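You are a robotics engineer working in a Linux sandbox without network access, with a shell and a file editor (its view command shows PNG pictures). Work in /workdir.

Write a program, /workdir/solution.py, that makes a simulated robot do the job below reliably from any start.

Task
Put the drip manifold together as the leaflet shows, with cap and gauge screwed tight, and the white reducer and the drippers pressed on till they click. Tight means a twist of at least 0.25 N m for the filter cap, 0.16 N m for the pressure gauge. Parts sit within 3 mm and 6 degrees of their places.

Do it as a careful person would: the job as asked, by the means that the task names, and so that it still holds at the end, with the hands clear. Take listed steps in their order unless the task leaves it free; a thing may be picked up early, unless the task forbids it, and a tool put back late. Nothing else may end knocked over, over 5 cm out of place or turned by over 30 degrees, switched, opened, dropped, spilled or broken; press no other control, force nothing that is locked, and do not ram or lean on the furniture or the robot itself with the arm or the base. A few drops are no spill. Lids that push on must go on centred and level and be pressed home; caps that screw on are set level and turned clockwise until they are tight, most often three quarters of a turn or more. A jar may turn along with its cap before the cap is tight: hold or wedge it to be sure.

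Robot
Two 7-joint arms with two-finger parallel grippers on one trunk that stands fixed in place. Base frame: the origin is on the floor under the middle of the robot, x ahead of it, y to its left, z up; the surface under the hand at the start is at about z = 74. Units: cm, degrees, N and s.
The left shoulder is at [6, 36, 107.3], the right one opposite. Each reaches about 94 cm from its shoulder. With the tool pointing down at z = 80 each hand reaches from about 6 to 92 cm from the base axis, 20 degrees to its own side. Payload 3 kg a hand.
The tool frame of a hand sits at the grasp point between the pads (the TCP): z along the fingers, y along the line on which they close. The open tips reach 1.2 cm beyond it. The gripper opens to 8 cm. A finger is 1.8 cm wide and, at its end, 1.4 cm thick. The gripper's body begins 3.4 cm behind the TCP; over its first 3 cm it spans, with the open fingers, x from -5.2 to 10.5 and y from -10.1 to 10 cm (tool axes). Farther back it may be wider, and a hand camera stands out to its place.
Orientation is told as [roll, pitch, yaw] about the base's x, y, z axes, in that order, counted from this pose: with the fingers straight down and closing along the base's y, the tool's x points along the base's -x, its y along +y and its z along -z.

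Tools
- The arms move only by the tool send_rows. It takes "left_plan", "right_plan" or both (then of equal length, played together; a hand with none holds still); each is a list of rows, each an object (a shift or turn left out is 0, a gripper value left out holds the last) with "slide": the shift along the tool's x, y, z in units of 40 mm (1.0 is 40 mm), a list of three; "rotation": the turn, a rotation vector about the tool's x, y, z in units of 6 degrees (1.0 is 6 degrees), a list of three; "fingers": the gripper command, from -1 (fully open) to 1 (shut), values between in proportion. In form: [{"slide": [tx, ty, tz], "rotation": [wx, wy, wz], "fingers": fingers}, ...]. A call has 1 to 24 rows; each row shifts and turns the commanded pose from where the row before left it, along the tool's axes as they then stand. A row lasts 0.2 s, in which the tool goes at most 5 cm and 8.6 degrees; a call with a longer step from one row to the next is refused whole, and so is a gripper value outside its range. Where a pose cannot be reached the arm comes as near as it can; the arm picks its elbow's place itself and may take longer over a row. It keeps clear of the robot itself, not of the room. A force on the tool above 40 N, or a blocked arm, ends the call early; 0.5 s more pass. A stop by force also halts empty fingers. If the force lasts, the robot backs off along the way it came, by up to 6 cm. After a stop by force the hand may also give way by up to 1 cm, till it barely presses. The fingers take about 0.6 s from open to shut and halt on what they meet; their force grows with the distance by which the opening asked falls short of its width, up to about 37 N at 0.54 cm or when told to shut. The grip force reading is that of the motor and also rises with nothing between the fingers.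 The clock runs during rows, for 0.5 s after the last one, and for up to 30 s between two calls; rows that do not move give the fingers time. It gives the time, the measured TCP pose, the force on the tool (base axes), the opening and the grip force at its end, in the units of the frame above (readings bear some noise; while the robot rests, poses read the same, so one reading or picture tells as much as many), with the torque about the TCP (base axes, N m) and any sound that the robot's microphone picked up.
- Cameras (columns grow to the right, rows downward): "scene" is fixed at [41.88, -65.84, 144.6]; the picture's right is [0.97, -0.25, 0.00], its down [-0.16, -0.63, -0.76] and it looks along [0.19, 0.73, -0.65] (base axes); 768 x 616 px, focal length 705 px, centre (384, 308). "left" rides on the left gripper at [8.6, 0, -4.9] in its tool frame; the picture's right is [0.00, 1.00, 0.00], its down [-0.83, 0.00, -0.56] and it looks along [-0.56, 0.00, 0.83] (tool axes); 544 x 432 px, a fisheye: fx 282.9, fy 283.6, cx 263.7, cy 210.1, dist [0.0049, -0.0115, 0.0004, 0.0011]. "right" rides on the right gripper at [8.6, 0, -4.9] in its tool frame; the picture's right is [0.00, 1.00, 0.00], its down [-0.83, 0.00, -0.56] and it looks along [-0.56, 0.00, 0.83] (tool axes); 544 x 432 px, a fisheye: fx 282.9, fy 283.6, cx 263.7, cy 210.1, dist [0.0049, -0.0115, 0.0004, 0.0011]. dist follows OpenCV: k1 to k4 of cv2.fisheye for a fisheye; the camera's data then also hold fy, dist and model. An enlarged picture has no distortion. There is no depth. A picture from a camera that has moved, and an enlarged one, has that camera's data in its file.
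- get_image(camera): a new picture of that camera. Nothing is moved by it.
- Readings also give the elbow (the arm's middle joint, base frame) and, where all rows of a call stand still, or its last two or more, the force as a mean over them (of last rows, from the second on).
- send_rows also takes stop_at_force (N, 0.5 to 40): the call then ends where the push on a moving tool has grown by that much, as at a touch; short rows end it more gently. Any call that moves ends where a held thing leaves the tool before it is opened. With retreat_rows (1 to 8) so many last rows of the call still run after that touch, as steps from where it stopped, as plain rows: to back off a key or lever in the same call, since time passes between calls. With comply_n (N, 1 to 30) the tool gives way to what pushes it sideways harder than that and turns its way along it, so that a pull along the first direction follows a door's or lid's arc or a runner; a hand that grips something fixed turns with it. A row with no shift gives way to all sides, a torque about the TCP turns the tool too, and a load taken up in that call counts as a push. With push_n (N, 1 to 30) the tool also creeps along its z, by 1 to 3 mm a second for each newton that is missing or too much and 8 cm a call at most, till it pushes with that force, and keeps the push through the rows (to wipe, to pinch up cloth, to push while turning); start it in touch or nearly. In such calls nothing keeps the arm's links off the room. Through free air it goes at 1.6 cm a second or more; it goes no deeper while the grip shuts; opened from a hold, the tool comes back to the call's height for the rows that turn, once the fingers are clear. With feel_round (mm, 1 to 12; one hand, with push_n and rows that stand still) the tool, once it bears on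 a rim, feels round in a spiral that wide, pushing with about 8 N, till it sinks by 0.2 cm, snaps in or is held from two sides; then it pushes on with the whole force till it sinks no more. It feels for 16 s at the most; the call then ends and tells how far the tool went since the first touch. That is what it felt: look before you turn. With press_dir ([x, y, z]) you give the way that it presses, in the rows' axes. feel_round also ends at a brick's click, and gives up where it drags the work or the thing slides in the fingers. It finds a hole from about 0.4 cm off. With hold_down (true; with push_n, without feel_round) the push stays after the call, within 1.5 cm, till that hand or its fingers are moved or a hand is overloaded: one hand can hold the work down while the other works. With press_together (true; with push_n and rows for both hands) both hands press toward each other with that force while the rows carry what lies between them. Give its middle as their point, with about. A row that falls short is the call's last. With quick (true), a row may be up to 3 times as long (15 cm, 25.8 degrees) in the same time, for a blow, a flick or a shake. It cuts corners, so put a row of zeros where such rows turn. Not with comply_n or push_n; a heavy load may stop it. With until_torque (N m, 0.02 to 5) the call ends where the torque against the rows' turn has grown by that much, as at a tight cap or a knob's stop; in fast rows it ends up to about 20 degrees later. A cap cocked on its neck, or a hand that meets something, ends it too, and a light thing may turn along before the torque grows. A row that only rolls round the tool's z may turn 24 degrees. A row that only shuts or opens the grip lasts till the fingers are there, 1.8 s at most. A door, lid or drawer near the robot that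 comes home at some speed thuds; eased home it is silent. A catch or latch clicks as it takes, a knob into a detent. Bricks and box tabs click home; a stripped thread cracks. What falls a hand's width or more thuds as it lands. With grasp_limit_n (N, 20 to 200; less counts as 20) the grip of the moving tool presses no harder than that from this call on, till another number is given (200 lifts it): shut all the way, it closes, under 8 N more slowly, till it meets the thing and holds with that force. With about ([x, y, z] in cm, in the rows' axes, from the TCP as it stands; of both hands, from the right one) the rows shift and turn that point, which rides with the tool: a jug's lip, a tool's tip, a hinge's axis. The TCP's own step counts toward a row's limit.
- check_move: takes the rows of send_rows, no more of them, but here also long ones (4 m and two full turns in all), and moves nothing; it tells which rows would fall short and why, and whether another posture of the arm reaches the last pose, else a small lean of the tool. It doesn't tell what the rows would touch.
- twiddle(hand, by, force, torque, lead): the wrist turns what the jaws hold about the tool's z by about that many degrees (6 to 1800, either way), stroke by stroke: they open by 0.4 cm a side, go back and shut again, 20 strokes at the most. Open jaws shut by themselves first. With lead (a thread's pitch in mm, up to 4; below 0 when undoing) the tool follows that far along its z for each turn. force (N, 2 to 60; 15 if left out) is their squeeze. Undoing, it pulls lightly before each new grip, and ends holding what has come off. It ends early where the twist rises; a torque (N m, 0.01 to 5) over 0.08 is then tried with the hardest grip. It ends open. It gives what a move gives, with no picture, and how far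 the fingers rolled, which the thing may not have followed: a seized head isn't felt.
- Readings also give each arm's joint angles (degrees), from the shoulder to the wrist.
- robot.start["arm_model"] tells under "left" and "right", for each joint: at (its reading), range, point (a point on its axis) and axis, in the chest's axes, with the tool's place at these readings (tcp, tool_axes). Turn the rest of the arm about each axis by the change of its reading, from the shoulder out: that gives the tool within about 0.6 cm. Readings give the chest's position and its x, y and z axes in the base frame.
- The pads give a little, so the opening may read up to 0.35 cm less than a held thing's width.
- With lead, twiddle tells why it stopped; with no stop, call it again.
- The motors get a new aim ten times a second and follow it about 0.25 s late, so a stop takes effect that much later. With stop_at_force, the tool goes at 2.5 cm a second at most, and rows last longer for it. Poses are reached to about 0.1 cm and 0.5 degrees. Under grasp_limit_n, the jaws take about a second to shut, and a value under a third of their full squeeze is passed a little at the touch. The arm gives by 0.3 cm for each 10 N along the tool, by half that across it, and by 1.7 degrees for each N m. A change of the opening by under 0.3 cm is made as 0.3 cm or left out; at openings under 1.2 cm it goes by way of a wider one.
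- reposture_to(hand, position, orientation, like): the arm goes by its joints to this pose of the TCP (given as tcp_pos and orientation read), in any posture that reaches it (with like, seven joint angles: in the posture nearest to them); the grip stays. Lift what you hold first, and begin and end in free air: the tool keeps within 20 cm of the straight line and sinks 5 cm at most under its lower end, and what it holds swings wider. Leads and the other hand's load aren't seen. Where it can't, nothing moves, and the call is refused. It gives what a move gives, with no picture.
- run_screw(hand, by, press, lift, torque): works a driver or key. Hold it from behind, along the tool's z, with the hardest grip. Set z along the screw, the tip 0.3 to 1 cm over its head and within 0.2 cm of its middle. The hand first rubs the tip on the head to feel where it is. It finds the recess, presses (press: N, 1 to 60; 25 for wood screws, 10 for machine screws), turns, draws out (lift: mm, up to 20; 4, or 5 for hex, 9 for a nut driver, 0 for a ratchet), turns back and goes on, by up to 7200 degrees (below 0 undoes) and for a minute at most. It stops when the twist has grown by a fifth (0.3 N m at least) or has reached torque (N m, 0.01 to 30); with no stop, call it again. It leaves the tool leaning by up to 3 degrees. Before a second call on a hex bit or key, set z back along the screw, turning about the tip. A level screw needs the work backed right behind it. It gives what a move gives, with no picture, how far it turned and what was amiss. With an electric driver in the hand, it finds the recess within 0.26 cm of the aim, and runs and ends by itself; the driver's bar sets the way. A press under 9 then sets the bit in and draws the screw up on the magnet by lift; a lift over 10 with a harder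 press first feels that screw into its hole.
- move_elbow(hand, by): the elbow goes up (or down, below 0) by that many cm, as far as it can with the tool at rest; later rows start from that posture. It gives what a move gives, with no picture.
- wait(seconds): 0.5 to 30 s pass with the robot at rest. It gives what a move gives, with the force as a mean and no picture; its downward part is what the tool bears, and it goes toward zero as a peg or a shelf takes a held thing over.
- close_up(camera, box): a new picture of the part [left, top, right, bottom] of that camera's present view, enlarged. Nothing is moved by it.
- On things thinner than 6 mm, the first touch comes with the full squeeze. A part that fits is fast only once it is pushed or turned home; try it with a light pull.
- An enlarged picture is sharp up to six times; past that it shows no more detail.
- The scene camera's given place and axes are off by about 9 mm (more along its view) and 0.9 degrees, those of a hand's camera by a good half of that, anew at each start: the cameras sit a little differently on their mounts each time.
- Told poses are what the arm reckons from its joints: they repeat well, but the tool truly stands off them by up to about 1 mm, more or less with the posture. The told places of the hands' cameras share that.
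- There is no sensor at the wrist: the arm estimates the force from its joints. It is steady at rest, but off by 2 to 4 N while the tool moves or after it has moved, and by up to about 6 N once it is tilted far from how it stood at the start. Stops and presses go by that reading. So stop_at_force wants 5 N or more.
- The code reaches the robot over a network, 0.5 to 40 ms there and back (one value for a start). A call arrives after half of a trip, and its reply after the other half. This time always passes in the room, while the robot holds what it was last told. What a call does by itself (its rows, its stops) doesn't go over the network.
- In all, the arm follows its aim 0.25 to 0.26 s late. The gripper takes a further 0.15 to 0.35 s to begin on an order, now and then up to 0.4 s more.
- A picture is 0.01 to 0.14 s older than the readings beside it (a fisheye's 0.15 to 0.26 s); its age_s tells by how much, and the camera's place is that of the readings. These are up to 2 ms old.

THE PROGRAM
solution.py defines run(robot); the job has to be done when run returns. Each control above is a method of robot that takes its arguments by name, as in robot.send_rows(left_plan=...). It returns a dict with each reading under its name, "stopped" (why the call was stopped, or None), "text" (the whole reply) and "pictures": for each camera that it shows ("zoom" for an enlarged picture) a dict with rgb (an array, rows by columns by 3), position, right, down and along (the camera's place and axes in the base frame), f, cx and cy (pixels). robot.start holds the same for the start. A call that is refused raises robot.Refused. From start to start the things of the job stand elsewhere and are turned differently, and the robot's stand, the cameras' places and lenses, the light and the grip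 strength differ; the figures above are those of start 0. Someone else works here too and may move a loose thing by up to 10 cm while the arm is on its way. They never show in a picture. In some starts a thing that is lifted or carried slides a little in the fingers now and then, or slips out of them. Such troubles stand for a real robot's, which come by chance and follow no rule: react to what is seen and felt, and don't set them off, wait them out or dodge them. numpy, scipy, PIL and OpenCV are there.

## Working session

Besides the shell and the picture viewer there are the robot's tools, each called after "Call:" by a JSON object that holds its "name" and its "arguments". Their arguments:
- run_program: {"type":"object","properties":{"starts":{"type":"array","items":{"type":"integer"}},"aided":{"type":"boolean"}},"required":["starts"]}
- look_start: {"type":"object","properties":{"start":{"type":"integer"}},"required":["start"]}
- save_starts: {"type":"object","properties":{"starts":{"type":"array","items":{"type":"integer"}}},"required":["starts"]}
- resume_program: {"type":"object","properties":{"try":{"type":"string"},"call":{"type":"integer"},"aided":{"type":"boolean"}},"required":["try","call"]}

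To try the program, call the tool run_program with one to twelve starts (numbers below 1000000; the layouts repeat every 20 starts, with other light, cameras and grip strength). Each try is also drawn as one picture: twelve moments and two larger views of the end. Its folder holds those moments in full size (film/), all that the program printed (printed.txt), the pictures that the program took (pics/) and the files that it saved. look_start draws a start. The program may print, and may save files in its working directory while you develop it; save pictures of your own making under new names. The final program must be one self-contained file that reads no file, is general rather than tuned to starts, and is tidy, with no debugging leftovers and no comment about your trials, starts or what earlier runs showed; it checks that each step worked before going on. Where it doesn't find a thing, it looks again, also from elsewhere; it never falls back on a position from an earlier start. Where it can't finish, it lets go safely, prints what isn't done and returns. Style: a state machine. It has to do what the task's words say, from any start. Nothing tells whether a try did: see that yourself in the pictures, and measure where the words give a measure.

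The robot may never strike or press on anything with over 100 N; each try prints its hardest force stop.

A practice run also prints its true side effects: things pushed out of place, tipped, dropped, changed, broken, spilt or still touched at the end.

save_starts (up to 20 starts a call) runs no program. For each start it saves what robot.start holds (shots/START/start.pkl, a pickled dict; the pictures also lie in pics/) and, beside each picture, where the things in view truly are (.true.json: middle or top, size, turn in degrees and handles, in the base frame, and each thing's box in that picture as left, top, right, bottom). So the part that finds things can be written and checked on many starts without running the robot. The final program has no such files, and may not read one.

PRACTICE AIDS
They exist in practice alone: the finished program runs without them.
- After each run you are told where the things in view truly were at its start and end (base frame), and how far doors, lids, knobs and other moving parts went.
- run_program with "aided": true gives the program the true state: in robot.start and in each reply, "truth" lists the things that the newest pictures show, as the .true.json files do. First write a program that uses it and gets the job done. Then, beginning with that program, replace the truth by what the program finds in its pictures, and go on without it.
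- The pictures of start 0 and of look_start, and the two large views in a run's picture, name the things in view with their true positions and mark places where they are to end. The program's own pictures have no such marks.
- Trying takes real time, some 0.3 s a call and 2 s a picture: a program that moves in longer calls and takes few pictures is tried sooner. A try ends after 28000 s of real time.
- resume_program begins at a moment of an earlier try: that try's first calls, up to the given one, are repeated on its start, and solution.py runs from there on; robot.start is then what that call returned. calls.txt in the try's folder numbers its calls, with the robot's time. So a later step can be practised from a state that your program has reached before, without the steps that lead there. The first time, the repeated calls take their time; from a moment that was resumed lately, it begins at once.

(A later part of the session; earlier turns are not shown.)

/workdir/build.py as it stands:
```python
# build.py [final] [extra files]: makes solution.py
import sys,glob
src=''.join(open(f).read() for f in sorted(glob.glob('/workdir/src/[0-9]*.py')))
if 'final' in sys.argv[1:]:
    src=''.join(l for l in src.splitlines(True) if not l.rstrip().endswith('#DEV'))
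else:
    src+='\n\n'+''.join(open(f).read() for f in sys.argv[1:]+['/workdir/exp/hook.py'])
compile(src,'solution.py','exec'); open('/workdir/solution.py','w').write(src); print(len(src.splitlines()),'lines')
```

Call:
{"name": "run_program", "arguments": {"starts": [6]}}

```text
start 6: the program ran to its end; ended at 1182 s after 618 calls; force stops 0; side effects: none; picture: runs/024_start6/film.png
truly, at the start (base frame, cm): mesh filter middle [77.8, 41.2, 77.0], turned 72.0 degrees; rubber seal middle [63.0, 32.2, 76.2], turned -90.0 degrees; filter cap middle [53.0, 21.6, 75.9], turned -172.0 degrees; pressure gauge middle [51.8, 46.6, 75.6], turned 114.0 degrees; pressure reducer middle [57.9, 13.7, 75.5], turned -93.0 degrees; dripper middle [65.8, 18.0, 75.0], turned 87.0 degrees; dripper middle [76.7, -36.1, 75.0], turned 166.0 degrees; dripper middle [61.5, -3.5, 75.0], turned -97.0 degrees; dripper middle [47.2, -7.2, 75.0], turned 123.0 degrees; dripper middle [58.7, -28.1, 75.0], turned -122.0 degrees; dripper middle [63.8, -11.9, 75.0], turned -31.0 degrees
truly, at the end (base frame, cm): rubber seal middle [73.9, 12.0, 80.6], turned -120.0 degrees; filter cap middle [74.0, 12.0, 82.8], turned -100.0 degrees; pressure gauge middle [74.0, 5.8, 81.0], turned 79.0 degrees; pressure reducer middle [74.0, 18.0, 82.5], turned -139.0 degrees; dripper middle [76.2, 0.4, 80.6], turned 63.0 degrees; dripper middle [71.8, -3.8, 80.6], turned -46.0 degrees; dripper middle [71.8, 0.4, 80.6], turned -73.0 degrees; dripper middle [76.2, -8.0, 80.6], turned 38.0 degrees; dripper middle [71.8, -8.0, 80.6], turned 127.0 degrees; dripper middle [76.2, -3.8, 80.6], turned 28.0 degrees
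296 trouble in LOOK: the gauge is no longer where it was
951 trouble in BRING: the left arm fell short
1089 trouble in LOOK: the yellow dripper is no longer where it was
1182 The manifold is put together.
robot 1182 s, real 2831 s, cpu 72 s, 124 pics
```

```bash
cd /workdir; ls runs/024_start6 runs/024_start6/pics | head -20; ls runs/024_start6/pics | wc -l; cut -c1-200 runs/024_start6/log.txt | sed 's/ J\[.*\]//' | head -215
```

```text
runs/024_start6:
calls.txt
film
film.png
log.txt
pics
printed.txt
shots.pkl
solution.py

runs/024_start6/pics:
000_left.json
000_left.png
000_right.json
000_right.png
000_scene.json
000_scene.png
002_left.json
002_left.png
003_right.json
250
   [pic 0 left __init__<run<run]
   [pic 1 right __init__<run<run]
   0.0 == SURVEY filter
   [pic 2 left look<survey<run]
   [pic 3 right look<survey<run]
   [pic 4 left look<survey<run]
   [pic 5 right look<survey<run]
   [pic 6 left look<survey<run]
   [pic 7 right look<survey<run]
  12.0 == CALIBRATE filter
  12.0 manifold 0.81 [73.2 -3.4 74. ]
  21.0 move L [73.27  0.16 95.21] y-91 t5 F[-0.2  0.6  1. ] M[ 0.03 -0.04  0.01] w8.00  
   [pic 8 left zoom<calibrate<run]
   [pic 9 left look<calibrate<run]
  24.9 move L [69.91 -1.45 99.18] y-30 t10 F[ 0.3 -2.3 -0.2] M[ 0.14  0.01 -0.09] w8.00  
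   [pic 10 left zoom<calibrate<run]
  28.8 move L [70.09 -5.11 95.32] y30 t5 F[-0.2 -1.2  2.3] M[0.11 0.04 0.08] w8.00  
   [pic 11 left zoom<calibrate<run]
   [pic 12 left look<calibrate<run]
  28.8 calibrated 18 2 [74.08 -3.65 73.94] [ 8.48 -0.29 -4.93] 0.003
  33.9 move L [ 49.87  43.96 104.81] y0 t0 F[-1.3 -3.1  1. ] M[ 0.26 -0.2   0.07] w8.00  OFF 0.23 0.1
  38.2 move R [71.23 -1.64 95.12] y-35 t5 F[ 1.3 -1.7  1.8] M[ 0.1   0.19 -0.01] w8.00  
   [pic 13 right zoom<calibrate<run]
   [pic 14 right look<calibrate<run]
  42.2 move R [71.97 -4.67 97.91] y25 t13 F[-1.1  2.   0.4] M[-0.17  0.01 -0.07] w8.00  
   [pic 15 right zoom<calibrate<run]
  46.1 move R [73.75 -7.19 95.25] y85 t5 F[-0.1 -0.3  1.1] M[0.01 0.09 0.09] w8.00  
   [pic 16 right zoom<calibrate<run]
   [pic 17 right look<calibrate<run]
  46.1 calibrated 18 2 [74.04 -3.79 73.98] [ 8.73 -0.07 -5.13] 0.002
  46.1 == MAP filter
  46.1   found filter 0.91 [77.63 41.31 77.01] [-0.01  0.    1.  ]
  46.1   found seal 1.00 [62.92 32.33 76.23] [-0.01  0.    1.  ]
  46.1   found cap 1.00 [53.05 21.72 75.94] [-0. -0.  1.]
  46.1   found gauge 1.00 [51.76 46.74 75.6 ] [ 0. -0.  1.]
  46.1   found reducer 0.87 [57.98 13.76 75.46] [-1.    0.05 -0.07]
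  46.1   found red dripper 0.99 [65.79 18.09 75.  ] [ 0.8  -0.59 -0.02] 0.99 [ 76.83 -36.06  74.92] [ 0.97 -0.25 -0.02]
  46.1   found green dripper 0.99 [47.24 -7.15 74.96] [ 0.53 -0.85 -0.  ] 0.98 [61.61 -3.45 75.05] [ 0.11  0.99 -0.01]
  46.1   found yellow dripper 0.97 [ 63.85 -11.84  75.06] [-0.52 -0.85  0.  ] 0.95 [ 58.67 -28.09  75.06] [-0.85  0.52  0.02]
  46.1 == CHOOSE filter
  46.1 chosen filter BRING left c1.7 [77.62 41.31 79.71] y0 t-0 l-0 w4.70 span2.70 seat left t0 c1.7 n1
  46.1 == LOOK filter
  65.2 move R [ 50.01 -44.04 104.89] y0 t-0 F[ 0.1 -0.4  0.8] M[0.16 0.06 0.01] w8.00  
  68.9 move L [77.9  40.98 89.11] y-56 t15 F[-1.  -0.9  0.7] M[-0.05 -0.1  -0.04] w8.00  OFF 0.15 0.4
   [pic 18 left look<look<run]
  68.9   found filter 0.93 [77.7  41.39 77.  ] [-0.    0.01  1.  ]
  68.9   found seal 1.00 [62.96 32.31 76.22] [0.   0.01 1.  ]
   [pic 19 left zoom<sharpen<look]
  68.9 sharpen 0.86 [ 0.06 -0.03 -0.01] turn 0.8 [77.75 41.36 77.  ] [-0.01  0.02  1.  ]
  68.9 planned filter BRING left c1.7 [77.71 41.41 79.7 ] y-0 t-1 l-1 w4.70 span2.70 seat left t0 c1.7 n1
  68.9 == PICK filter
  70.7 grip 4.7 L [77.92 40.97 89.06] y-56 t15 F[-0.4 -2.5  0.8] M[0.01 0.02 0.  ] w4.70
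  74.0 move L [77.76 41.35 83.24] y0 t-0 F[-2.2 -2.6 -1.3] M[ 0.13 -0.15  0.2 ] w4.70  
   [pic 20 left zoom<sharpen<pick]
  74.0 sharpen 0.73 [-0.01 -0.03 -0.02] turn 2.4 [77.74 41.33 76.97] [-0.05  0.01  1.  ]
  75.3 move L [77.76 41.41 82.59] y0 t-1 F[-1.4 -1.4  1.6] M[ 0.1  -0.17  0.04] w4.70  
  77.8 feel L [77.74 41.45 79.7 ] y0 t-1 F[-0.2 -0.2  2. ] M[ 0.   -0.15  0.19] w4.70 short 0.07 
  79.5 grip 0.0 L [77.74 41.45 79.71] y0 t-1 F[-0.2 -0.4  2. ] M[ 0.01 -0.15  0.19] w2.61
  81.7 move L [77.71 41.4  83.13] y0 t-1 F[-0.7  0.5  0. ] M[ 0.02 -0.2  -0.04] w2.61  
  81.7 == BRING filter
  85.6 move L [74.15 12.05 89.01] y-34 t2 F[-1.8  1.1  0.4] M[-0.12 -0.13  0.05] w2.61  
   [pic 21 left zoom<see_load<bring]
  85.6   in hand fits [np.float64(0.84), np.float64(0.43), np.float64(0.84), np.float64(0.47), np.float64(0.82)]
  85.6 in hand 0.87 [-0.27 -0.01  0.14] turn 3.7 [-0.23  0.02  2.88] [-0.02  0.   -1.  ]
  87.1 move L [73.79 12.31 88.46] y-34 t-1 F[-1.3 -1.7  1.3] M[ 0.05 -0.32  0.06] w2.61  
  91.4 feel L [73.85 12.26 83.69] y-34 t-1 F[ 0.1 -3.2  6.4] M[ 0.18 -0.2   0.18] w2.61 short 0.28 
  91.4 bears at -0.13
  91.4 == LET_GO filter
  93.3 grip 3.5 L [73.84 12.28 83.66] y-34 t-1 F[-1.7 -1.8  1.3] M[ 0.17 -0.14  0.16] w3.51
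  93.3 == CHECK filter
  95.6 move L [73.82 12.3  88.66] y-34 t-1 F[-0.9 -1.1 -0.1] M[ 0.1  -0.28 -0.08] w3.51  
  96.8 grip 8.0 L [73.82 12.3  88.66] y-34 t-1 F[-0.9 -1.2  0. ] M[ 0.1  -0.28 -0.08] w7.96
   [pic 22 left zoom<check<run]
  96.8 check 0.94 [ 0.02 -0.02 -0.19] lean 0.2
  96.8 == CHOOSE seal
  96.8 chosen seal SET_DOWN left c8.0 [62.96 32.31 77.02] y-0 t0 l0 w6.95 span4.95 
  96.8 == LOOK seal
 100.4 move L [63.38 32.32 88.17] y-4 t15 F[-0.5 -2.7  1. ] M[ 0.18 -0.03  0.04] w7.96  
   [pic 23 left look<look<run]
 100.4   found seal 0.99 [62.96 32.32 76.24] [-0.01  0.    1.  ]
 100.4   found cap 0.99 [53.08 21.69 75.93] [0. 0. 1.]
 100.4   found gauge 1.00 [51.76 46.76 75.6 ] [-0. -0.  1.]
 100.4   found red dripper 1.00 [65.8  18.1  74.97] [ 0.8  -0.6  -0.04]
   [pic 24 left zoom<sharpen<look]
 100.4 sharpen 0.94 [0.01 0.01 0.02] turn 0.4 [62.97 32.33 76.26] [-0.02  0.    1.  ]
 100.4 planned seal SET_DOWN left c8.0 [62.97 32.33 77.06] y-0 t0 l0 w6.95 span4.95 
 100.4 == PICK seal
 102.0 grip 7.0 L [63.38 32.32 88.17] y-4 t15 F[-0.5 -2.8  0.9] M[ 0.19 -0.03  0.03] w6.96
 104.4 move L [62.94 32.3  80.54] y-0 t0 F[-0.6 -1.4  0.6] M[-0.04  0.01  0.07] w6.96  
   [pic 25 left zoom<sharpen<pick]
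 104.4 sharpen 1.00 [ 0.01 -0.03 -0.  ] turn 1.4 [62.98 32.3  76.25] [0.01 0.   1.  ]
 105.6 move L [62.97 32.32 79.95] y-0 t0 F[ 0.6 -1.5  1. ] M[ 0.07 -0.03  0.13] w6.96  
 108.1 feel L [62.98 32.3  76.99] y0 t-0 F[-1.8  0.  -0.2] M[ 0.01 -0.32  0.03] w6.96 short 0.03 
 110.4 grip 0.0 L [62.98 32.3  76.99] y0 t-0 F[-2.   0.1 -0.4] M[-0.02 -0.33  0.  ] w4.92
 113.0 strip L [63.04 32.32 77.71] y-0 t-0 F[-1.5 -1.3  1.1] M[-0.02 -0.19  0.1 ] w2.29
 115.1 move L [62.93 32.29 80.52] y0 t0 F[-0.8 -1.8  0.1] M[ 0.15 -0.16 -0.04] w2.29  
 115.1 == SET_DOWN seal
 118.3 move L [43.96 11.96 76.77] y5 t-1 F[ 1.  -1.5  1.7] M[ 0.11  0.14 -0.02] w2.29  
 120.7 feel L [43.99 12.01 75.38] y5 t-1 F[-2.1  0.6  2.3] M[-0.09 -0.07  0.22] w2.29 short 0.11 
 122.8 grip 6.2 L [43.99 12.03 75.38] y5 t-1 F[-1.6  0.2 -0.7] M[-0.06 -0.07  0.24] w6.19
 124.9 move L [43.99 12.   79.91] y5 t-1 F[ 0.2 -1.5  1.1] M[ 0.05  0.02 -0.02] w6.19  
 124.9 == CHOOSE seal
 124.9 chosen seal BRING left c0.0 [43.99 14.16 75.26] y0 t-0 l0 w1.60 span0.60 seat left t0 c0.0 n1
 124.9 == LOOK seal
 126.2 grip 8.0 L [44.  12.  79.9] y5 t-1 F[ 0.3 -1.8  0.9] M[ 0.07  0.03 -0.02] w7.99
 128.7 move L [44.44 11.98 86.21] y-2 t15 F[ 0.2 -1.2  1.3] M[ 0.14 -0.13 -0.05] w7.99  
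   [pic 26 left look<look<run]
 128.7   found seal 1.00 [44.01 12.02 74.23] [-0.  0.  1.]
 128.7   found cap 1.00 [53.05 21.69 75.94] [-0.  0.  1.]
 128.7   found reducer 0.95 [58.23 13.74 75.36] [-1.    0.05 -0.01]
   [pic 27 left zoom<sharpen<look]
 128.7 sharpen 0.99 [0.01 0.02 0.02] turn 0.6 [44.02 12.04 74.25] [-0.01  0.    1.  ]
 128.7 planned seal BRING left c0.0 [44.01 14.19 75.26] y-0 t-1 l-0 w1.60 span0.60 seat left t0 c0.0 n1
 128.7 == PICK seal
 132.2 grip 1.6 L [44.43 11.98 86.21] y-2 t15 F[ 0.1 -1.2  1.3] M[ 0.13 -0.13 -0.05] w1.59
 134.6 move L [43.96 14.17 78.82] y0 t-1 F[-1.7  0.8  2.4] M[-0.09 -0.24  0.12] w1.59  
   [pic 28 left zoom<sharpen<pick]
 134.6 sharpen 1.00 [-0.04  0.02  0.  ] turn 0.8 [43.98 12.06 74.25] [-0.  0.  1.]
 135.8 move L [44.02 14.18 78.16] y0 t-1 F[-1.8 -1.1  0.1] M[ 0.   -0.21  0.  ] w1.59  
 138.3 feel L [43.99 14.23 75.24] y0 t-1 F[-0.2 -2.7  2.5] M[ 0.31 -0.04  0.06] w1.59 short 0.04 
 139.9 grip 0.0 L [43.97 14.22 75.24] y-0 t-1 F[-0.9 -2.1  1.8] M[ 0.15 -0.06  0.03] w0.63
 142.0 move L [43.89 14.22 78.67] y0 t-1 F[-0.9 -1.1  0.2] M[-0.06 -0.18 -0.03] w0.63  
 142.0 == BRING seal
 145.7 move L [75.22 13.9  87.12] y-34 t-1 F[-0.8 -1.6  2.7] M[ 0.02 -0.08  0.05] w0.63  OFF 0.15 0.4
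   [pic 29 left zoom<see_load<bring]
 145.7   in hand fits [np.float64(1.0), np.float64(1.0), np.float64(1.0), np.float64(1.0)]
 145.7 in hand 1.03 [-0.02  0.03 -0.04] turn 0.5 [-0.01 -2.12  0.95] [-0.02  0.01 -1.  ]
 147.7 move L [75.26 13.93 86.16] y-35 t-1 F[-0.2 -1.2  1.2] M[0.13 0.17 0.1 ] w0.62  
 149.7 feel L [75.27 13.9  85.23] y-35 t-1 F[-1.4 -0.4  2.1] M[-0.09 -0.13  0.13] w0.62 short 0.05 
 149.7 bears at 3.66
 149.7 == LAY seal
 151.3 grip 1.6 L [75.27 13.89 85.23] y-35 t-1 F[-2.7 -1.2  1.3] M[ 0.06 -0.24  0.12] w1.62
 152.5 == CHECK seal
 154.6 move L [75.26 13.89 89.18] y-35 t-1 F[-2.9 -0.2  0.4] M[-0.02 -0.31 -0.1 ] w1.62  
 156.2 grip 8.0 L [75.26 13.88 89.18] y-35 t-1 F[-2.8 -0.3  0.3] M[ 0.  -0.3 -0.1] w7.97
   [pic 30 left zoom<check<run]
 156.2 check 1.00 [-0.16 -0.04  0.12] lean 1.3
 156.2 == CHOOSE cap
 156.2 chosen cap BRING left c1.8 [53.05 21.69 76.64] y0 t-0 l-0 w7.00 span5.00 seat left t0 c1.8 n29
 156.2 == LOOK cap
 159.9 move L [53.57 21.85 87.94] y13 t15 F[-0.4 -1.5  1.8] M[ 0.18 -0.08  0.07] w7.97  
   [pic 31 left look<look<run]
 159.9   found cap 1.00 [53.   21.66 75.92] [-0.01 -0.01  1.  ]
 159.9   found gauge 0.69 [59.48 13.82 75.6 ] [-0.  0.  1.]
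 159.9   found red dripper 1.00 [65.79 18.09 74.98] [ 0.82 -0.58 -0.02]
   [pic 32 left zoom<sharpen<look]
 159.9 sharpen 0.98 [0.07 0.03 0.01] turn 0.7 [53.07 21.69 75.93] [-0. -0.  1.]
 159.9 planned cap BRING left c1.8 [53.06 21.69 76.63] y-0 t-0 l0 w7.00 span5.00 seat left t0 c1.8 n29
 159.9 == PICK cap
 161.3 grip 7.0 L [53.58 21.85 87.94] y13 t15 F[-0.5 -1.6  1.9] M[ 0.19 -0.09  0.07] w7.03
 163.6 move L [53.08 21.73 80.19] y0 t0 F[1.6 1.4 0.4] M[-0.14  0.28 -0.06] w7.03  
   [pic 33 left zoom<sharpen<pick]
 163.6 sharpen 0.98 [ 0.03  0.02 -0.01] turn 0.1 [53.1  21.71 75.92] [-0.  0.  1.]
 164.9 move L [53.11 21.71 79.54] y-0 t0 F[-1.1  0.   2.5] M[-0.06 -0.15  0.05] w7.03  
 167.4 feel L [53.12 21.73 76.61] y-0 t0 F[-1.4 -0.8  0.7] M[ 0.09 -0.02  0.19] w7.03 short 0.03 
 169.3 grip 0.0 L [53.08 21.72 76.6 ] y-0 t-0 F[-1.8 -0.7  0.3] M[-0.13 -0.12  0.19] w4.92
 171.5 move L [53.1  21.71 80.06] y-0 t-0 F[ 0.5 -0.3 -2.5] M[-0.05  0.   -0.03] w4.92  
 171.5 == BRING cap
 177.0 move L [74.05 12.14 87.8 ] y76 t-0 F[-2.1 -1.4  0.2] M[ 0.07 -0.14  0.08] w4.92  
   [pic 34 left zoom<see_load<bring]
 177.0   in hand fits [np.float64(0.83), np.float64(0.84), np.float64(0.83), np.float64(0.89), np.float64(0.82)]
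 177.0 in hand 0.89 [0.06 0.02 0.08] turn 2.8 [0.04 0.02 0.75] [ 0.05  0.01 -1.  ]
 178.4 move L [74.1  12.21 87.  ] y76 t1 F[ 0.2 -1.4  1.2] M[0.01 0.02 0.13] w4.92  
 181.5 feel L [74.03 12.18 84.11] y76 t1 F[-2.  -0.9  1.3] M[ 0.01 -0.21  0.18] w4.91 short 0.45 stopped in row 12 (left hand): the force on the tool changed by as muc
 182.5 feel L [74.03 12.18 84.11] y75 t1 F[-2.  -0.7  1.3] M[-0.02 -0.2   0.18] w4.91 short 0.45 stopped in row 2 (left hand): the force on the tool changed by as much
 182.5 bears at 0.65
 182.5 == SCREW cap
 187.8 stroke 192 total 192 L [74.02 12.09 83.99] y-116 t2 F[-6.1 -0.3  3.2] M[-0.05  0.06  0.  ] w4.91 
 190.6 grip 5.8 L [74.01 12.09 83.98] y-117 t2 F[-0.4  0.   2.3] M[-0.02  0.08 -0.03] w5.81
 198.4 grip 0.0 L [74.05 12.2  83.59] y76 t-0 F[-7.   0.4  2.6] M[ 0.23 -0.17 -0.05] w4.96
 203.8 stroke 192 total 384 L [73.98 12.06 83.44] y-116 t-0 F[ 3.  -1.4  3.1] M[ 0.17 -0.18  0.08] w4.96 
 206.5 grip 5.8 L [73.99 12.06 83.45] y-116 t-0 F[-0.6 -1.2  0.5] M[ 0.1  -0.05  0.08] w5.76
 214.3 grip 0.0 L [74.02 12.14 83.28] y76 t-0 F[ 1.  -2.4 -0.1] M[-0.01 -0.16  0.  ] w4.81
 220.1 stroke 192 total 576 L [74.03 12.14 83.12] y-116 t0 F[-6.1  2.1  2.5] M[-0.17  0.18  0.08] w4.81 
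 221.8 grip 5.8 L [74.05 12.03 83.02] y-116 t0 F[-2.1 -1.5  2. ] M[ 0.09 -0.17 -0.04] w5.81
 229.6 grip 0.0 L [74.01 12.18 83.72] y75 t-0 F[-1.7  0.   0.3] M[-0.14 -0.19  0.01] w4.96
 234.9 stroke 192 total 768 L [74.   12.11 83.56] y-117 t-0 F[-4.8 -3.8  4.7] M[ 0.17 -0.01  0.05] w4.96 
 237.5 grip 5.8 L [73.99 12.12 83.56] y-117 t-0 F[-0.1 -1.9  0.7] M[0.24 0.08 0.07] w5.76
 245.4 grip 0.0 L [74.05 12.21 83.48] y76 t0 F[-1.5  0.   1.4] M[-0.04 -0.21  0.08] w4.90
 250.7 stroke 192 total 960 L [74.01 12.09 83.32] y-116 t0 F[ 1.  -0.3  4. ] M[0.21 0.23 0.22] w4.90 
 253.3 grip 5.8 L [74.01 12.09 83.32] y-116 t0 F[ 1.2 -0.8  1.2] M[0.17 0.09 0.23] w5.79
 261.1 grip 0.0 L [74.01 12.1  83.47] y76 t-0 F[-0.3  0.4 -0.5] M[-0.26 -0.38 -0.08] w4.92
 266.3 stroke 124 total 1084 L [74.02 12.11 83.36] y-48 t-0 F[-1.4 -1.8  2.1] M[ 0.17 -0.17 -0.08] w4.83 stopped in row 17 (left hand): the torque grew by the amount ask
 267.9 grip 5.8 L [74.01 12.24 83.35] y-48 t-0 F[ 0.1 -2.1  1.6] M[ 0.18 -0.01  0.  ] w5.82
 273.6 grip 0.0 L [73.99 12.07 83.8 ] y76 t-0 F[-4.1 -0.1  0.1] M[-0.05 -0.35  0.  ] w4.88
 274.7 stroke 10 total 1095 L [73.95 12.   83.77] y65 t-0 F[ 0.   0.4 -1.3] M[ 0.1   0.01 -0.04] w4.83 stopped in row 3 (left hand): the torque grew by the amount asked;
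 276.6 grip 5.8 L [73.96 11.96 83.8 ] y66 t-0 F[0.2 0.  0.7] M[-0.09 -0.08  0.05] w5.83
 276.6 == CHECK cap
 278.7 move L [73.95 12.01 87.79] y66 t-0 F[-1.1 -0.5  0.6] M[-0.1   0.03 -0.03] w5.83  
 279.9 grip 8.0 L [73.96 12.01 87.79] y66 t-0 F[-1.  -0.6  0.6] M[-0.09  0.05 -0.03] w8.00
   [pic 35 left zoom<check<run]
 279.9 check 0.99 [-0.02  0.06  0.08] lean 0.0
 279.9 == CHOOSE gauge
 279.9 chosen gauge BRING left c3.4 [59.48 13.82 76.6 ] y-0 t-0 l-0 w6.16 span4.16 seat left t0 c3.4 n11
 279.9 == LOOK gauge
 284.9 move L [59.92 13.57 87.51] y-22 t15 F[-0.2  0.8  1.1] M[0.11 0.04 0.02] w8.00  
   [pic 36 left look<look<run]
 284.9   found reducer 0.94 [57.98 13.75 75.38] [-1.    0.06 -0.05]
 284.9   found red dripper 1.00 [65.78 18.09 74.98] [ 0.81 -0.58 -0.01]
 289.5 move L [59.32 13.37 87.61] y-113 t15 F[ 1.5 -0.4  0.6] M[-0.07  0.37 -0.05] w8.00  
   [pic 37 left look<look<run]
 289.5   found reducer 0.94 [57.98 13.75 75.34] [-1.    0.05 -0.06]
 289.5   found red dripper 1.00 [65.77 18.11 74.96] [ 0.81 -0.59  0.  ]
 296.5 move L [57.34 12.22 87.29] y38 t-0 F[ 0.2 -1.4  0.3] M[ 0.15  0.04 -0.01] w8.00  
   [pic 38 left look<look<run]
 296.5   found reducer 0.89 [57.97 13.78 75.44] [-1.    0.05 -0.04]
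 296.5   found red dripper 1.00 [65.77 18.11 75.02] [ 0.81 -0.59  0.  ]
 296.5 PRINT trouble in LOOK: the gauge is no longer where it was
 296.5 == RECOVER gauge
 302.6 move L [ 50.1   44.02 104.97] y-0 t0 F[-2.  -2.8  1.3] M[ 0.12 -0.07 -0.06] w8.00  
 302.6 == SURVEY gauge
   [pic 39 left look<survey<run]
   [pic 40 right look<survey<run]
   [pic 41 left look<survey<run]
   [pic 42 right look<survey<run]
```

View /workdir/runs/024_start6/film.png

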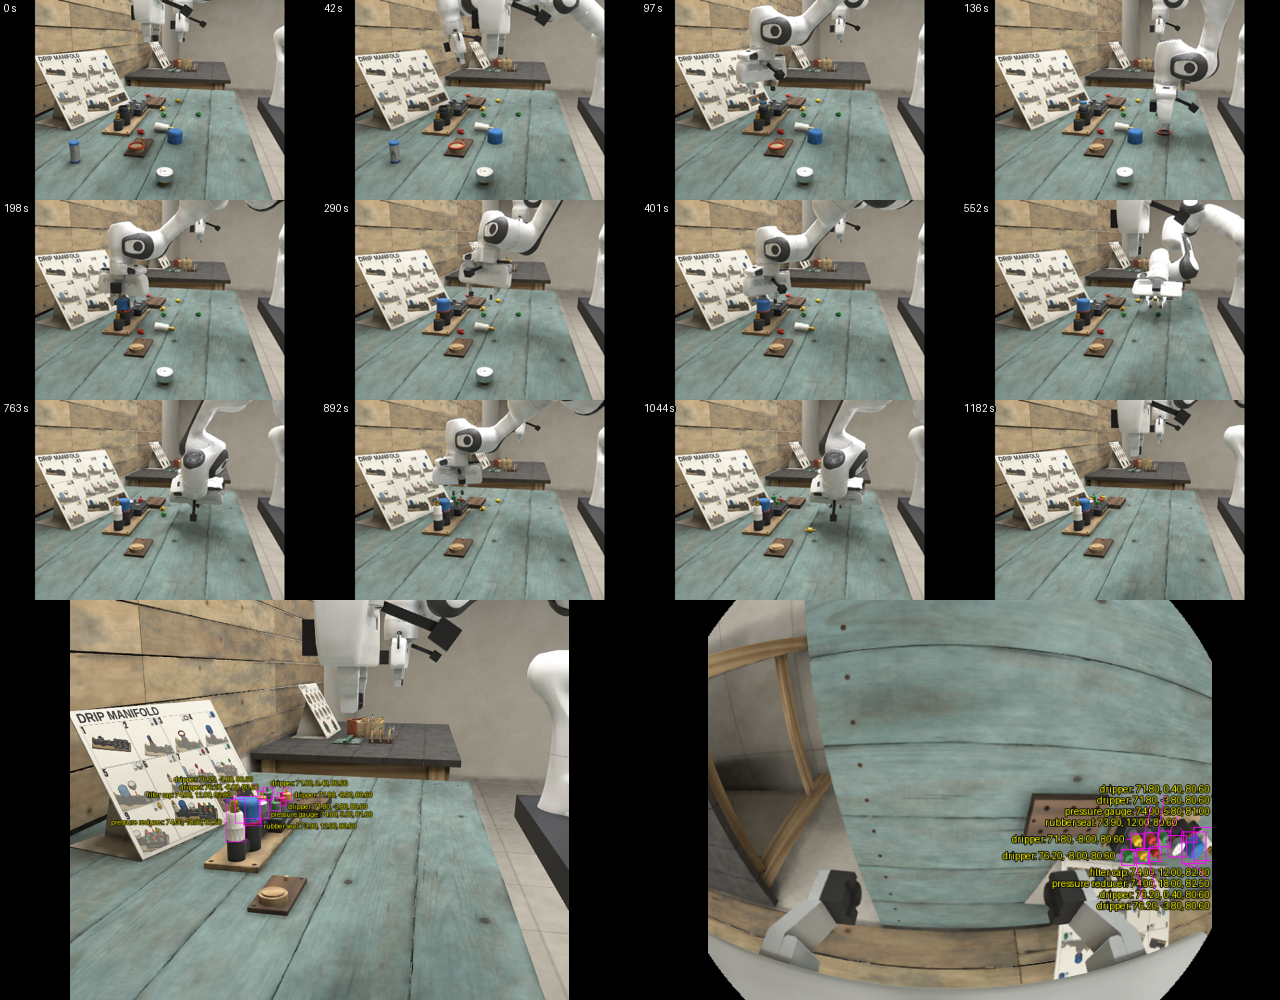

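```bash
cd /workdir && stat -c '%y %n' runs/00[78]_*/solution.py runs/00[78]_*/film.png runs/006*/film.png | sort | cut -c12-19,36- | head -44; tail -1 runs/007_start0/calls.txt; cut -c1-220 runs/024_start6/log.txt | sed 's/ J\[.*\]//' | grep -v '\[pic' | sed -n '195,345p' | grep -v ' found '
```

```text
00:00:00 runs/006_start0/film.png
00:00:00 runs/006_start19/film.png
00:00:00 runs/006_start3/film.png
00:00:00 runs/007_start0/film.png
00:00:00 runs/007_start1/film.png
00:00:00 runs/007_start2/film.png
00:00:00 runs/007_start3/film.png
00:00:00 runs/007_start4/film.png
00:00:00 runs/007_start5/film.png
00:00:00 runs/007_start6/film.png
00:00:00 runs/007_start7/film.png
00:00:00 runs/007_start8/film.png
00:00:00 runs/007_start9/film.png
00:00:00 runs/008_start10/film.png
00:00:00 runs/008_start11/film.png
00:00:00 runs/008_start12/film.png
00:00:00 runs/008_start13/film.png
00:00:00 runs/008_start14/film.png
00:00:00 runs/008_start15/film.png
00:00:00 runs/008_start16/film.png
00:00:00 runs/008_start17/film.png
00:00:00 runs/008_start18/film.png
00:00:00 runs/008_start19/film.png
08:11:23 runs/007_start4/solution.py
08:11:25 runs/007_start1/solution.py
08:11:25 runs/007_start0/solution.py
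08:11:26 runs/007_start8/solution.py
08:11:53 runs/007_start5/solution.py
08:11:55 runs/007_start2/solution.py
08:11:55 runs/007_start7/solution.py
08:11:58 runs/007_start6/solution.py
08:12:26 runs/007_start9/solution.py
08:12:27 runs/007_start3/solution.py
08:15:01 runs/008_start17/solution.py
08:15:01 runs/008_start19/solution.py
08:15:02 runs/008_start13/solution.py
08:15:03 runs/008_start10/solution.py
08:15:24 runs/008_start14/solution.py
08:15:26 runs/008_start18/solution.py
08:15:28 runs/008_start11/solution.py
08:15:29 runs/008_start16/solution.py
08:15:52 runs/008_start15/solution.py
08:15:54 runs/008_start12/solution.py
28 47.5 s send_rows
 348.7 move L [51.83 46.75 80.03] y-0 t-0 F[-0.6 -1.5 -2.1] M[ 0.12 -0.06 -0.19] w4.14  
 348.7 == BRING gauge
 355.1 move L [73.94  5.91 84.16] y-39 t-0 F[ 0.9 -0.8 -0.2] M[0.06 0.05 0.06] w4.14  OFF 0.18 0.3
 355.1   in hand fits [np.float64(0.87), np.float64(0.38), np.float64(0.66), np.float64(0.6), np.float64(0.51), np.float64(0.59), np.float64(0.9), np.float64(0.9), np.float64(0.27)]
 355.1 in hand 0.90 [ 0.09  0.   -0.05] turn 2.7 [0.09 0.   0.88] [ 0.04 -0.   -1.  ]
 356.7 move L [74.13  5.91 83.47] y-39 t1 F[-0.7  0.6  0.9] M[-0.2  -0.04 -0.03] w4.14  
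 358.7 feel L [74.08  5.92 82.39] y-39 t1 F[ 0.7 -2.2  2. ] M[0.25 0.24 0.21] w4.12 short 0.20 stopped in row 7 (left hand): the force on the tool changed by as much
 359.7 feel L [74.08  5.92 82.39] y-39 t1 F[ 0.1 -2.5  2.1] M[0.33 0.09 0.22] w4.12 short 0.20 stopped in row 2 (left hand): the force on the tool changed by as much
 359.7 bears at 0.34
 359.7 == SCREW gauge
 362.7 stroke 96 total 96 L [73.99  5.91 82.34] y-135 t1 F[-3.7  0.   3.4] M[-0.03 -0.11  0.11] w4.12 
 365.4 grip 5.0 L [73.98  5.91 82.33] y-135 t1 F[-1.  -1.7 -0.1] M[-0.01 -0.12  0.12] w4.92
 370.1 grip 0.0 L [74.06  5.93 82.29] y-38 t0 F[-3.4 -1.8 -0.4] M[ 0.15  0.03 -0.05] w4.16
 373.8 stroke 96 total 192 L [74.01  5.92 82.25] y-134 t0 F[-6.4 -1.9  5.2] M[ 0.28 -0.04  0.16] w4.16 
 376.1 grip 5.0 L [74.01  5.94 82.25] y-134 t0 F[-0.6 -2.3  0.5] M[ 0.28 -0.05  0.12] w4.96
 381.2 grip 0.0 L [74.09  5.89 82.24] y-39 t-0 F[-1.5  0.9  0.1] M[-0.15 -0.16  0.  ] w4.15
 384.2 stroke 96 total 288 L [73.97  5.88 82.18] y-135 t0 F[-3.6  1.   5.3] M[0.03 0.   0.06] w4.15 
 386.8 grip 5.0 L [73.97  5.88 82.18] y-135 t0 F[-1.2  0.2  1.6] M[ 0.01 -0.05  0.06] w4.95
 391.5 grip 0.0 L [74.07  5.94 82.21] y-39 t-1 F[-0.2 -1.2  0.7] M[-0.01  0.08 -0.03] w4.12
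 394.8 stroke 96 total 384 L [74.01  5.91 82.14] y-135 t-0 F[ 0.9 -0.4  3.3] M[0.07 0.15 0.05] w4.12 
 397.0 grip 5.0 L [73.99  5.9  82.02] y-135 t-0 F[-0.8 -1.5 -1.4] M[ 0.05 -0.15  0.02] w4.93
 401.9 grip 0.0 L [73.99  5.97 82.4 ] y-39 t-0 F[-2.8 -0.1  1.3] M[0.06 0.13 0.  ] w4.14
 405.2 stroke 96 total 480 L [74.05  5.98 82.34] y-135 t-1 F[-5.5 -0.3  3.9] M[0.1  0.07 0.  ] w4.14 
 407.5 grip 5.0 L [74.05  5.98 82.34] y-135 t-1 F[-1.6 -0.4  0. ] M[-0.06 -0.09  0.01] w4.94
 412.2 grip 0.0 L [74.09  5.91 82.24] y-39 t-0 F[-4.6 -0.5  2. ] M[-0.07  0.16  0.09] w4.12
 415.2 stroke 96 total 576 L [74.01  5.9  82.2 ] y-135 t-0 F[-7.   0.7  3.9] M[0.1  0.04 0.07] w4.12 
 417.8 grip 5.0 L [74.    5.9  82.19] y-135 t-0 F[ 0.7 -1.6  1.6] M[0.17 0.12 0.05] w4.93
 422.6 grip 0.0 L [74.06  5.93 82.25] y-39 t-0 F[-4.2 -0.2  1.6] M[ 0.   -0.02 -0.04] w4.12
 425.6 stroke 96 total 672 L [74.02  5.94 82.18] y-135 t0 F[-7.3  0.1  3.3] M[ 0.06 -0.16  0.08] w4.11 
 428.2 grip 5.0 L [74.02  5.94 82.17] y-135 t0 F[-0.8 -0.6  0.1] M[-0.02 -0.05  0.12] w4.91
 433.1 grip 0.0 L [74.05  5.94 82.26] y-39 t-0 F[-3.  -0.8  1.5] M[-0.02 -0.02  0.06] w4.14
 436.0 stroke 96 total 768 L [74.04  5.94 82.2 ] y-135 t-0 F[-4.3  0.2  5.2] M[-0.25  0.18  0.06] w4.14 
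 438.3 grip 5.0 L [74.04  5.95 82.2 ] y-135 t-0 F[1.1 0.  1. ] M[-0.23  0.18  0.06] w4.94
 443.2 grip 0.0 L [74.07  5.92 82.24] y-39 t0 F[-0.5 -1.   0.4] M[0.05 0.05 0.02] w4.12
 446.1 stroke 96 total 864 L [74.01  5.93 82.19] y-135 t-0 F[-4.8 -0.5  5.1] M[-0.1  -0.07  0.02] w4.12 
 448.8 grip 5.0 L [74.01  5.93 82.19] y-135 t-0 F[-0.3 -1.1 -0.1] M[-0.09 -0.06  0.02] w4.93
 453.6 grip 0.0 L [74.07  5.92 82.25] y-39 t0 F[1.  0.4 1.5] M[-0.11  0.08  0.01] w4.11
 457.4 stroke 96 total 960 L [74.02  5.93 82.19] y-134 t0 F[-3.4  0.2  4.2] M[-0.06  0.22 -0.05] w4.11 
 459.6 grip 5.0 L [73.99  6.03 81.99] y-134 t0 F[-1.6  0.   1.4] M[-0.15 -0.09 -0.07] w4.91
 464.5 grip 0.0 L [74.06  5.89 82.45] y-39 t-0 F[-1.1  0.   1. ] M[-0.09 -0.17  0.17] w4.14
 467.4 stroke 96 total 1055 L [74.01  5.92 82.37] y-135 t-0 F[-6.3 -0.5  3.9] M[ 0.1  -0.06  0.07] w4.12 
 469.7 grip 5.0 L [74.01  5.92 82.38] y-135 t-0 F[-1.  -1.6  1.5] M[ 0.13 -0.03  0.05] w4.93
 474.4 grip 0.0 L [74.11  5.88 82.24] y-39 t-0 F[ 0.4 -0.5  0.2] M[-0.1   0.13 -0.06] w4.12
 475.6 stroke 14 total 1069 L [74.09  5.86 82.23] y-53 t-0 F[ 0.2 -0.7  0.3] M[-0.1   0.02 -0.04] w4.12 stopped in row 3 (left hand): the torque grew by the amount asked; the commanded pose
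 477.4 grip 5.0 L [74.09  5.86 82.24] y-52 t-0 F[ 0.3 -0.9  0. ] M[-0.07  0.08  0.15] w4.91
 480.3 grip 0.0 L [74.08  5.89 82.41] y-39 t-0 F[ 1.9 -3.7  1.8] M[-0.04  0.2  -0.01] w4.12
 481.4 stroke 10 total 1080 L [74.07  5.94 82.38] y-49 t-0 F[-2.3  1.2  0.4] M[ 0.04 -0.18 -0.09] w4.12 stopped in row 3 (left hand): the torque grew by the amount asked; the commanded pose
 483.6 grip 5.0 L [74.06  5.94 82.38] y-49 t-0 F[-1.1 -0.5  0.1] M[ 0.08 -0.16  0.09] w4.93
 483.6 == CHECK gauge
 485.7 move L [74.06  5.97 86.35] y-49 t-0 F[-0.3 -0.2 -0.3] M[-0.1   0.   -0.12] w4.93  
 486.9 grip 8.0 L [74.06  5.97 86.35] y-49 t-0 F[-0.2  0.  -0.2] M[-0.12  0.   -0.12] w8.00
 486.9 check 0.85 [-0.06  0.05 -0.08] lean 3.1
 486.9 == CHOOSE reducer
 486.9 chosen reducer SET_DOWN left c8.4 [58.12 13.74 75.47] y177 t0 l-0 w4.66 span2.80 
 486.9 == LOOK reducer
 493.1 move L [57.65 13.43 87.44] y-143 t15 F[ 1.2 -0.9  3. ] M[-0.09  0.16  0.21] w8.00  
 493.1 sharpen 0.77 [ 0.14 -0.02  0.04] turn 5.4 [57.92 13.78 75.41] [-1.    0.05 -0.04]
 493.1 planned reducer SET_DOWN left c8.4 [58.02 13.72 75.41] y-3 t0 l-0 w4.66 span2.80 
 493.1 == PICK reducer
 495.7 grip 4.7 L [57.65 13.43 87.44] y-144 t15 F[ 0.3 -1.9  2.6] M[-0.01  0.03  0.18] w4.70
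 501.8 move L [58.01 13.69 78.98] y-3 t-0 F[-0.4 -1.2  0.9] M[-0.04 -0.06  0.11] w4.70  
 501.8 sharpen 0.75 [0.17 0.   0.04] turn 1.1 [58.09 13.78 75.44] [-1.    0.05 -0.02]
 503.1 move L [58.21 13.71 78.28] y-3 t-0 F[-0.9 -0.6 -0.3] M[ 0.01 -0.15  0.19] w4.70  
 505.6 feel L [58.23 13.72 75.41] y-3 t-0 F[-0.5 -1.1 -0.4] M[0.02 0.02 0.05] w4.70 short 0.04 
 507.3 grip 0.0 L [58.24 13.72 75.43] y-3 t-0 F[-0.4 -1.1 -0.3] M[0.02 0.03 0.04] w2.69
 509.5 move L [58.19 13.75 78.94] y-3 t0 F[-0.7  0.7  0.6] M[-0.15  0.03 -0.03] w2.69  
 509.5 == SET_DOWN reducer
 516.6 move L [52.84  5.99 77.  ] y180 t-1 F[-0.3  2.   1.2] M[-0.23 -0.01 -0.05] w2.69  
 519.0 feel L [52.85  5.97 75.5 ] y180 t-1 F[-0.5 -0.7  0.9] M[-0.03 -0.09  0.05] w2.69 short 0.03 
 520.9 grip 4.2 L [52.85  5.98 75.51] y180 t-1 F[-0.7 -0.6  1.4] M[-0.03 -0.11  0.05] w4.20
 523.0 move L [52.83  5.87 79.94] y180 t-1 F[-0.9  1.5  2.1] M[-0.37  0.01 -0.06] w4.20  
 523.0 == CHOOSE reducer
 523.0 chosen reducer HAND_OVER right c0.4 [50.6   5.96 75.61] y0 t0 l0 w5.20 span3.20 seat left t0 c0.1 n1
 523.0 == LOOK reducer
 530.7 move L [ 50.09  44.08 104.97] y-0 t0 F[-0.7  0.6  0.5] M[-0.19  0.01  0.06] w4.20  
 535.4 move R [53.42  6.12 87.42] y12 t15 F[-0.2 -1.   1.6] M[ 0.14 -0.07  0.15] w8.00  
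 535.4 sharpen 0.80 [ 0.06  0.   -0.06] turn 1.9 [53.2   5.9  75.35] [ 0.99 -0.   -0.11]
 535.4 planned reducer HAND_OVER right c0.8 [50.81  5.9  75.62] y-0 t0 l0 w5.20 span3.20 seat left t0 c0.1 n1
 535.4 == PICK reducer
 537.1 grip 5.2 R [53.42  6.11 87.43] y12 t15 F[-0.3 -1.   1.5] M[ 0.15 -0.07  0.15] w5.20
 539.5 move R [50.83  5.92 79.07] y-0 t0 F[0.  0.3 2.1] M[0.12 0.04 0.19] w5.20  
 539.5 sharpen 0.82 [-0.03 -0.04 -0.02] turn 1.9 [53.17  5.86 75.33] [ 1.   -0.   -0.08]
 540.7 move R [50.84  5.88 78.51] y-1 t0 F[-0.9  0.1  1. ] M[ 0.12 -0.1   0.16] w5.20  
 543.3 feel R [50.8   5.85 75.55] y-1 t0 F[ 0.7 -0.1  1.6] M[-0.01  0.21  0.13] w5.20 short 0.07 
 545.0 grip 0.0 R [50.8   5.85 75.54] y-1 t0 F[0.6 0.1 1.8] M[-0.02  0.21  0.13] w3.12
 547.1 move R [50.75  5.87 79.08] y-1 t0 F[-0.1 -0.8 -2.3] M[ 0.18  0.19 -0.08] w3.12  
 547.1 == HAND_OVER reducer
 551.7 move R [48.06 -0.02 81.01] y90 t-47 F[-3.  -0.5 -0.7] M[ 0.    0.07 -0.29] w3.12  
 551.7   in hand fits [np.float64(0.84), np.float64(0.48), np.float64(0.24), np.float64(0.55), np.float64(0.24)]
 551.7 in hand 0.87 [ 0.02 -0.01 -0.14] turn 1.9 [-2.35 -0.    0.07] [-1.   -0.    0.05]
 552.6 grip 4.2 L [ 50.1   44.09 104.96] y0 t0 F[ 0.2 -1.   0.9] M[0.06 0.05 0.13] w4.20
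 557.2 move L [47.91  9.08 89.55] y-90 t-46 F[-2.2  1.8  2. ] M[-0.15 -0.04  0.16] w4.20  
 559.1 move L [48.01  6.55 87.16] y-90 t-47 F[-0.2 -0.3  2.8] M[ 0.01 -0.07  0.12] w4.20  
 559.1 by taker 0.63 [0.02 0.01 0.02] turn 0.9
 561.4 move L [48.04  3.91 84.76] y-90 t-46 F[-0.7  0.   0.8] M[-0.08 -0.02  0.39] w4.20  
 563.7 feel L [48.04  2.11 83.1 ] y-90 t-46 F[-0.1 -0.2  1.1] M[0.09 0.16 0.22] w4.20 short 0.04 
 565.2 grip 0.0 L [48.05  2.12 82.99] y-90 t-46 F[-0.1  0.8  1.8] M[-0.11 -0.14  0.23] w2.75
 566.4 grip 5.3 R [48.04 -0.02 81.02] y90 t-47 F[-2.4 -1.5  0.2] M[ 0.06  0.   -0.34] w5.32
 568.9 move R [48.04 -5.86 86.44] y90 t-47 F[-3.3 -1.  -0.3] M[ 0.13  0.13 -0.38] w5.32  
 573.5 move R [ 50.   -43.93 104.97] y0 t-0 F[-0.2  0.9 -0.1] M[-0.07  0.21 -0.04] w5.32  
 578.1 untwist R [ 50.02 -43.99 105.  ] y0 t0 F[-0.4 -0.1  1.7] M[ 0.15  0.01 -0.01] w5.32
 578.1 == BRING reducer
 583.2 move L [73.92 18.15 86.17] y-50 t-0 F[-1.4  1.5 -0.1] M[-0.17 -0.05  0.12] w2.75  
 583.2   in hand fits [np.float64(0.78), np.float64(0.5), np.float64(0.54), np.float64(0.78), np.float64(0.64)]
 583.2 in hand 0.81 [-0.09  0.01  0.12] turn 0.9 [-0.15  0.01  0.64] [-0.02  0.   -1.  ]
 584.7 move L [73.98 18.23 85.46] y-50 t-0 F[-0.7 -0.7 -0.8] M[-0.02  0.03 -0.03] w2.75  
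 587.4 feel L [74.02 18.18 83.13] y-50 t-0 F[-1.7 -1.3  0.3] M[ 0.17 -0.19  0.1 ] w2.75 short 0.34 stopped in row 11 (left hand): the force on the tool changed by as muc
 588.4 feel L [73.98 18.21 83.13] y-49 t-1 F[ 0.2 -0.8  1.2] M[-0.09 -0.07  0.  ] w2.75 short 0.33 stopped in row 2 (left hand): the force on the tool changed by as much
 588.4 bears at 0.10
 588.4 == PRESS reducer
 589.6 grip 0.0 L [73.98 18.21 83.13] y-49 t-1 F[ 0.5 -0.6  0.9] M[-0.08 -0.08  0.  ] w2.73
 590.6 press 0.4 height 0.08 L [74.02 18.19 83.11] y-49 t-1 F[-1.5  0.   7.7] M[-0.05  0.04  0.01] w2.73 
 591.5 press 0.6 height 0.08 L [74.04 18.17 83.11] y-49 t-1 F[-3.6  0.6 11.4] M[-0.04  0.1   0.01] w2.73 
 592.5 press 0.8 height 0.07 L [74.04 18.17 83.1 ] y-49 t-1 F[-4.4 -0.3 14.7] M[-0.07  0.14  0.  ] w2.73 
 593.4 press 1.0 height 0.06 L [74.06 18.16 83.09] y-49 t-1 F[-6.   0.  18.3] M[-0.05  0.18  0.  ] w2.73 
   HEARD snap at 594.4
 594.4 press 1.2 height -0.02 L [73.99 18.15 83.01] y-49 t-1 F[-12.7   0.4  23.9] M[-0.03  0.15 -0.04] w2.73 
 596.2 grip 3.6 L [73.99 18.14 83.01] y-49 t-1 F[ 0.4 -1.5  1.4] M[ 0.09 -0.05 -0.02] w3.63
 596.2 == CHECK reducer
 598.6 move L [74.   18.18 88.53] y-49 t-1 F[-0.7  0.2  2. ] M[-0.05 -0.06  0.01] w3.63  
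 600.4 grip 8.0 L [74.   18.18 88.53] y-49 t-1 F[-0.6  0.3  2. ] M[-0.06 -0.05  0.01] w7.96
 600.4 check 0.75 [-0.04  0.01  0.04] lean 2.9
 600.4 == CHOOSE red dripper
 600.4 chosen red dripper HAND_OVER left c4.1 [64.55 19.1  75.34] y-37 t0 l0 w2.78 span0.78 seat right t0 c3.1 n1
 600.4 == LOOK red dripper
 603.7 move L [66.29 17.74 86.92] y-47 t15 F[-0.7  0.5  1.9] M[-0.15 -0.12 -0.06] w7.96  
 603.7 sharpen 1.00 [0.02 0.02 0.  ] turn 0.7 [65.83 18.14 74.96] [ 0.81 -0.59 -0.  ]
 603.7 planned red dripper HAND_OVER left c4.2 [64.44 19.16 75.34] y-36 t0 l0 w2.78 span0.78 seat right t0 c3.1 n1
 603.7 == PICK red dripper
 605.3 grip 2.8 L [66.29 17.73 86.92] y-47 t15 F[-0.7  0.4  1.9] M[-0.15 -0.12 -0.06] w2.76
 607.6 move L [64.44 19.16 78.85] y-36 t0 F[-0.7 -1.7  2.9] M[ 0.06 -0.22  0.02] w2.76  
 607.6 sharpen 0.93 [ 0.06 -0.07 -0.04] turn 0.7 [65.89 18.08 74.92] [ 0.81 -0.59  0.01]
 608.9 move L [64.48 19.12 78.27] y-36 t-0 F[-0.3 -1.2  2.1] M[ 0.01 -0.16  0.08] w2.76  
 611.4 feel L [64.5  19.09 75.34] y-36 t0 F[-0.3  0.6 -1. ] M[-0.03 -0.16  0.01] w2.76 short 0.01 
 613.4 grip 0.0 L [64.49 19.08 75.35] y-36 t0 F[-0.3  0.5 -0.8] M[-0.02 -0.16  0.01] w0.66
 615.5 move L [64.47 19.12 78.77] y-36 t0 F[-0.4  0.9  1.1] M[-0.22  0.04 -0.02] w0.66  
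 615.5 == HAND_OVER red dripper
 619.3 move L [48.08 -0.04 80.99] y-90 t-45 F[ 2.5 -0.7  1.3] M[ 0.18  0.19 -0.16] w0.66  
 619.3   in hand fits [np.float64(0.83), np.float64(0.79), np.float64(0.14), np.float64(0.77), np.float64(0.4)]
 619.3 in hand 0.86 [ 0.03  0.01 -0.02] turn 0.8 [-1.69  0.01  0.4 ] [-1. -0.  0.]
 621.0 grip 3.4 R [ 50.01 -44.02 104.95] y0 t0 F[0.4 0.7 0.9] M[-0.03  0.16  0.03] w3.51
 625.5 move R [48.08 -7.69 87.95] y90 t-45 F[-2.3 -3.5  1.2] M[ 0.05 -0.06 -0.19] w3.51  
 627.5 move R [48.03 -5.22 85.49] y90 t-45 F[-1.  -3.7  0.4] M[ 0.2   0.08 -0.07] w3.51  
 627.5 by taker 0.83 [-0.02  0.04  0.06] turn 0.7
 628.9 move R [48.09 -3.67 84.13] y90 t-44 F[-1.2 -1.2 -1. ] M[ 0.05  0.05 -0.05] w3.51  
```

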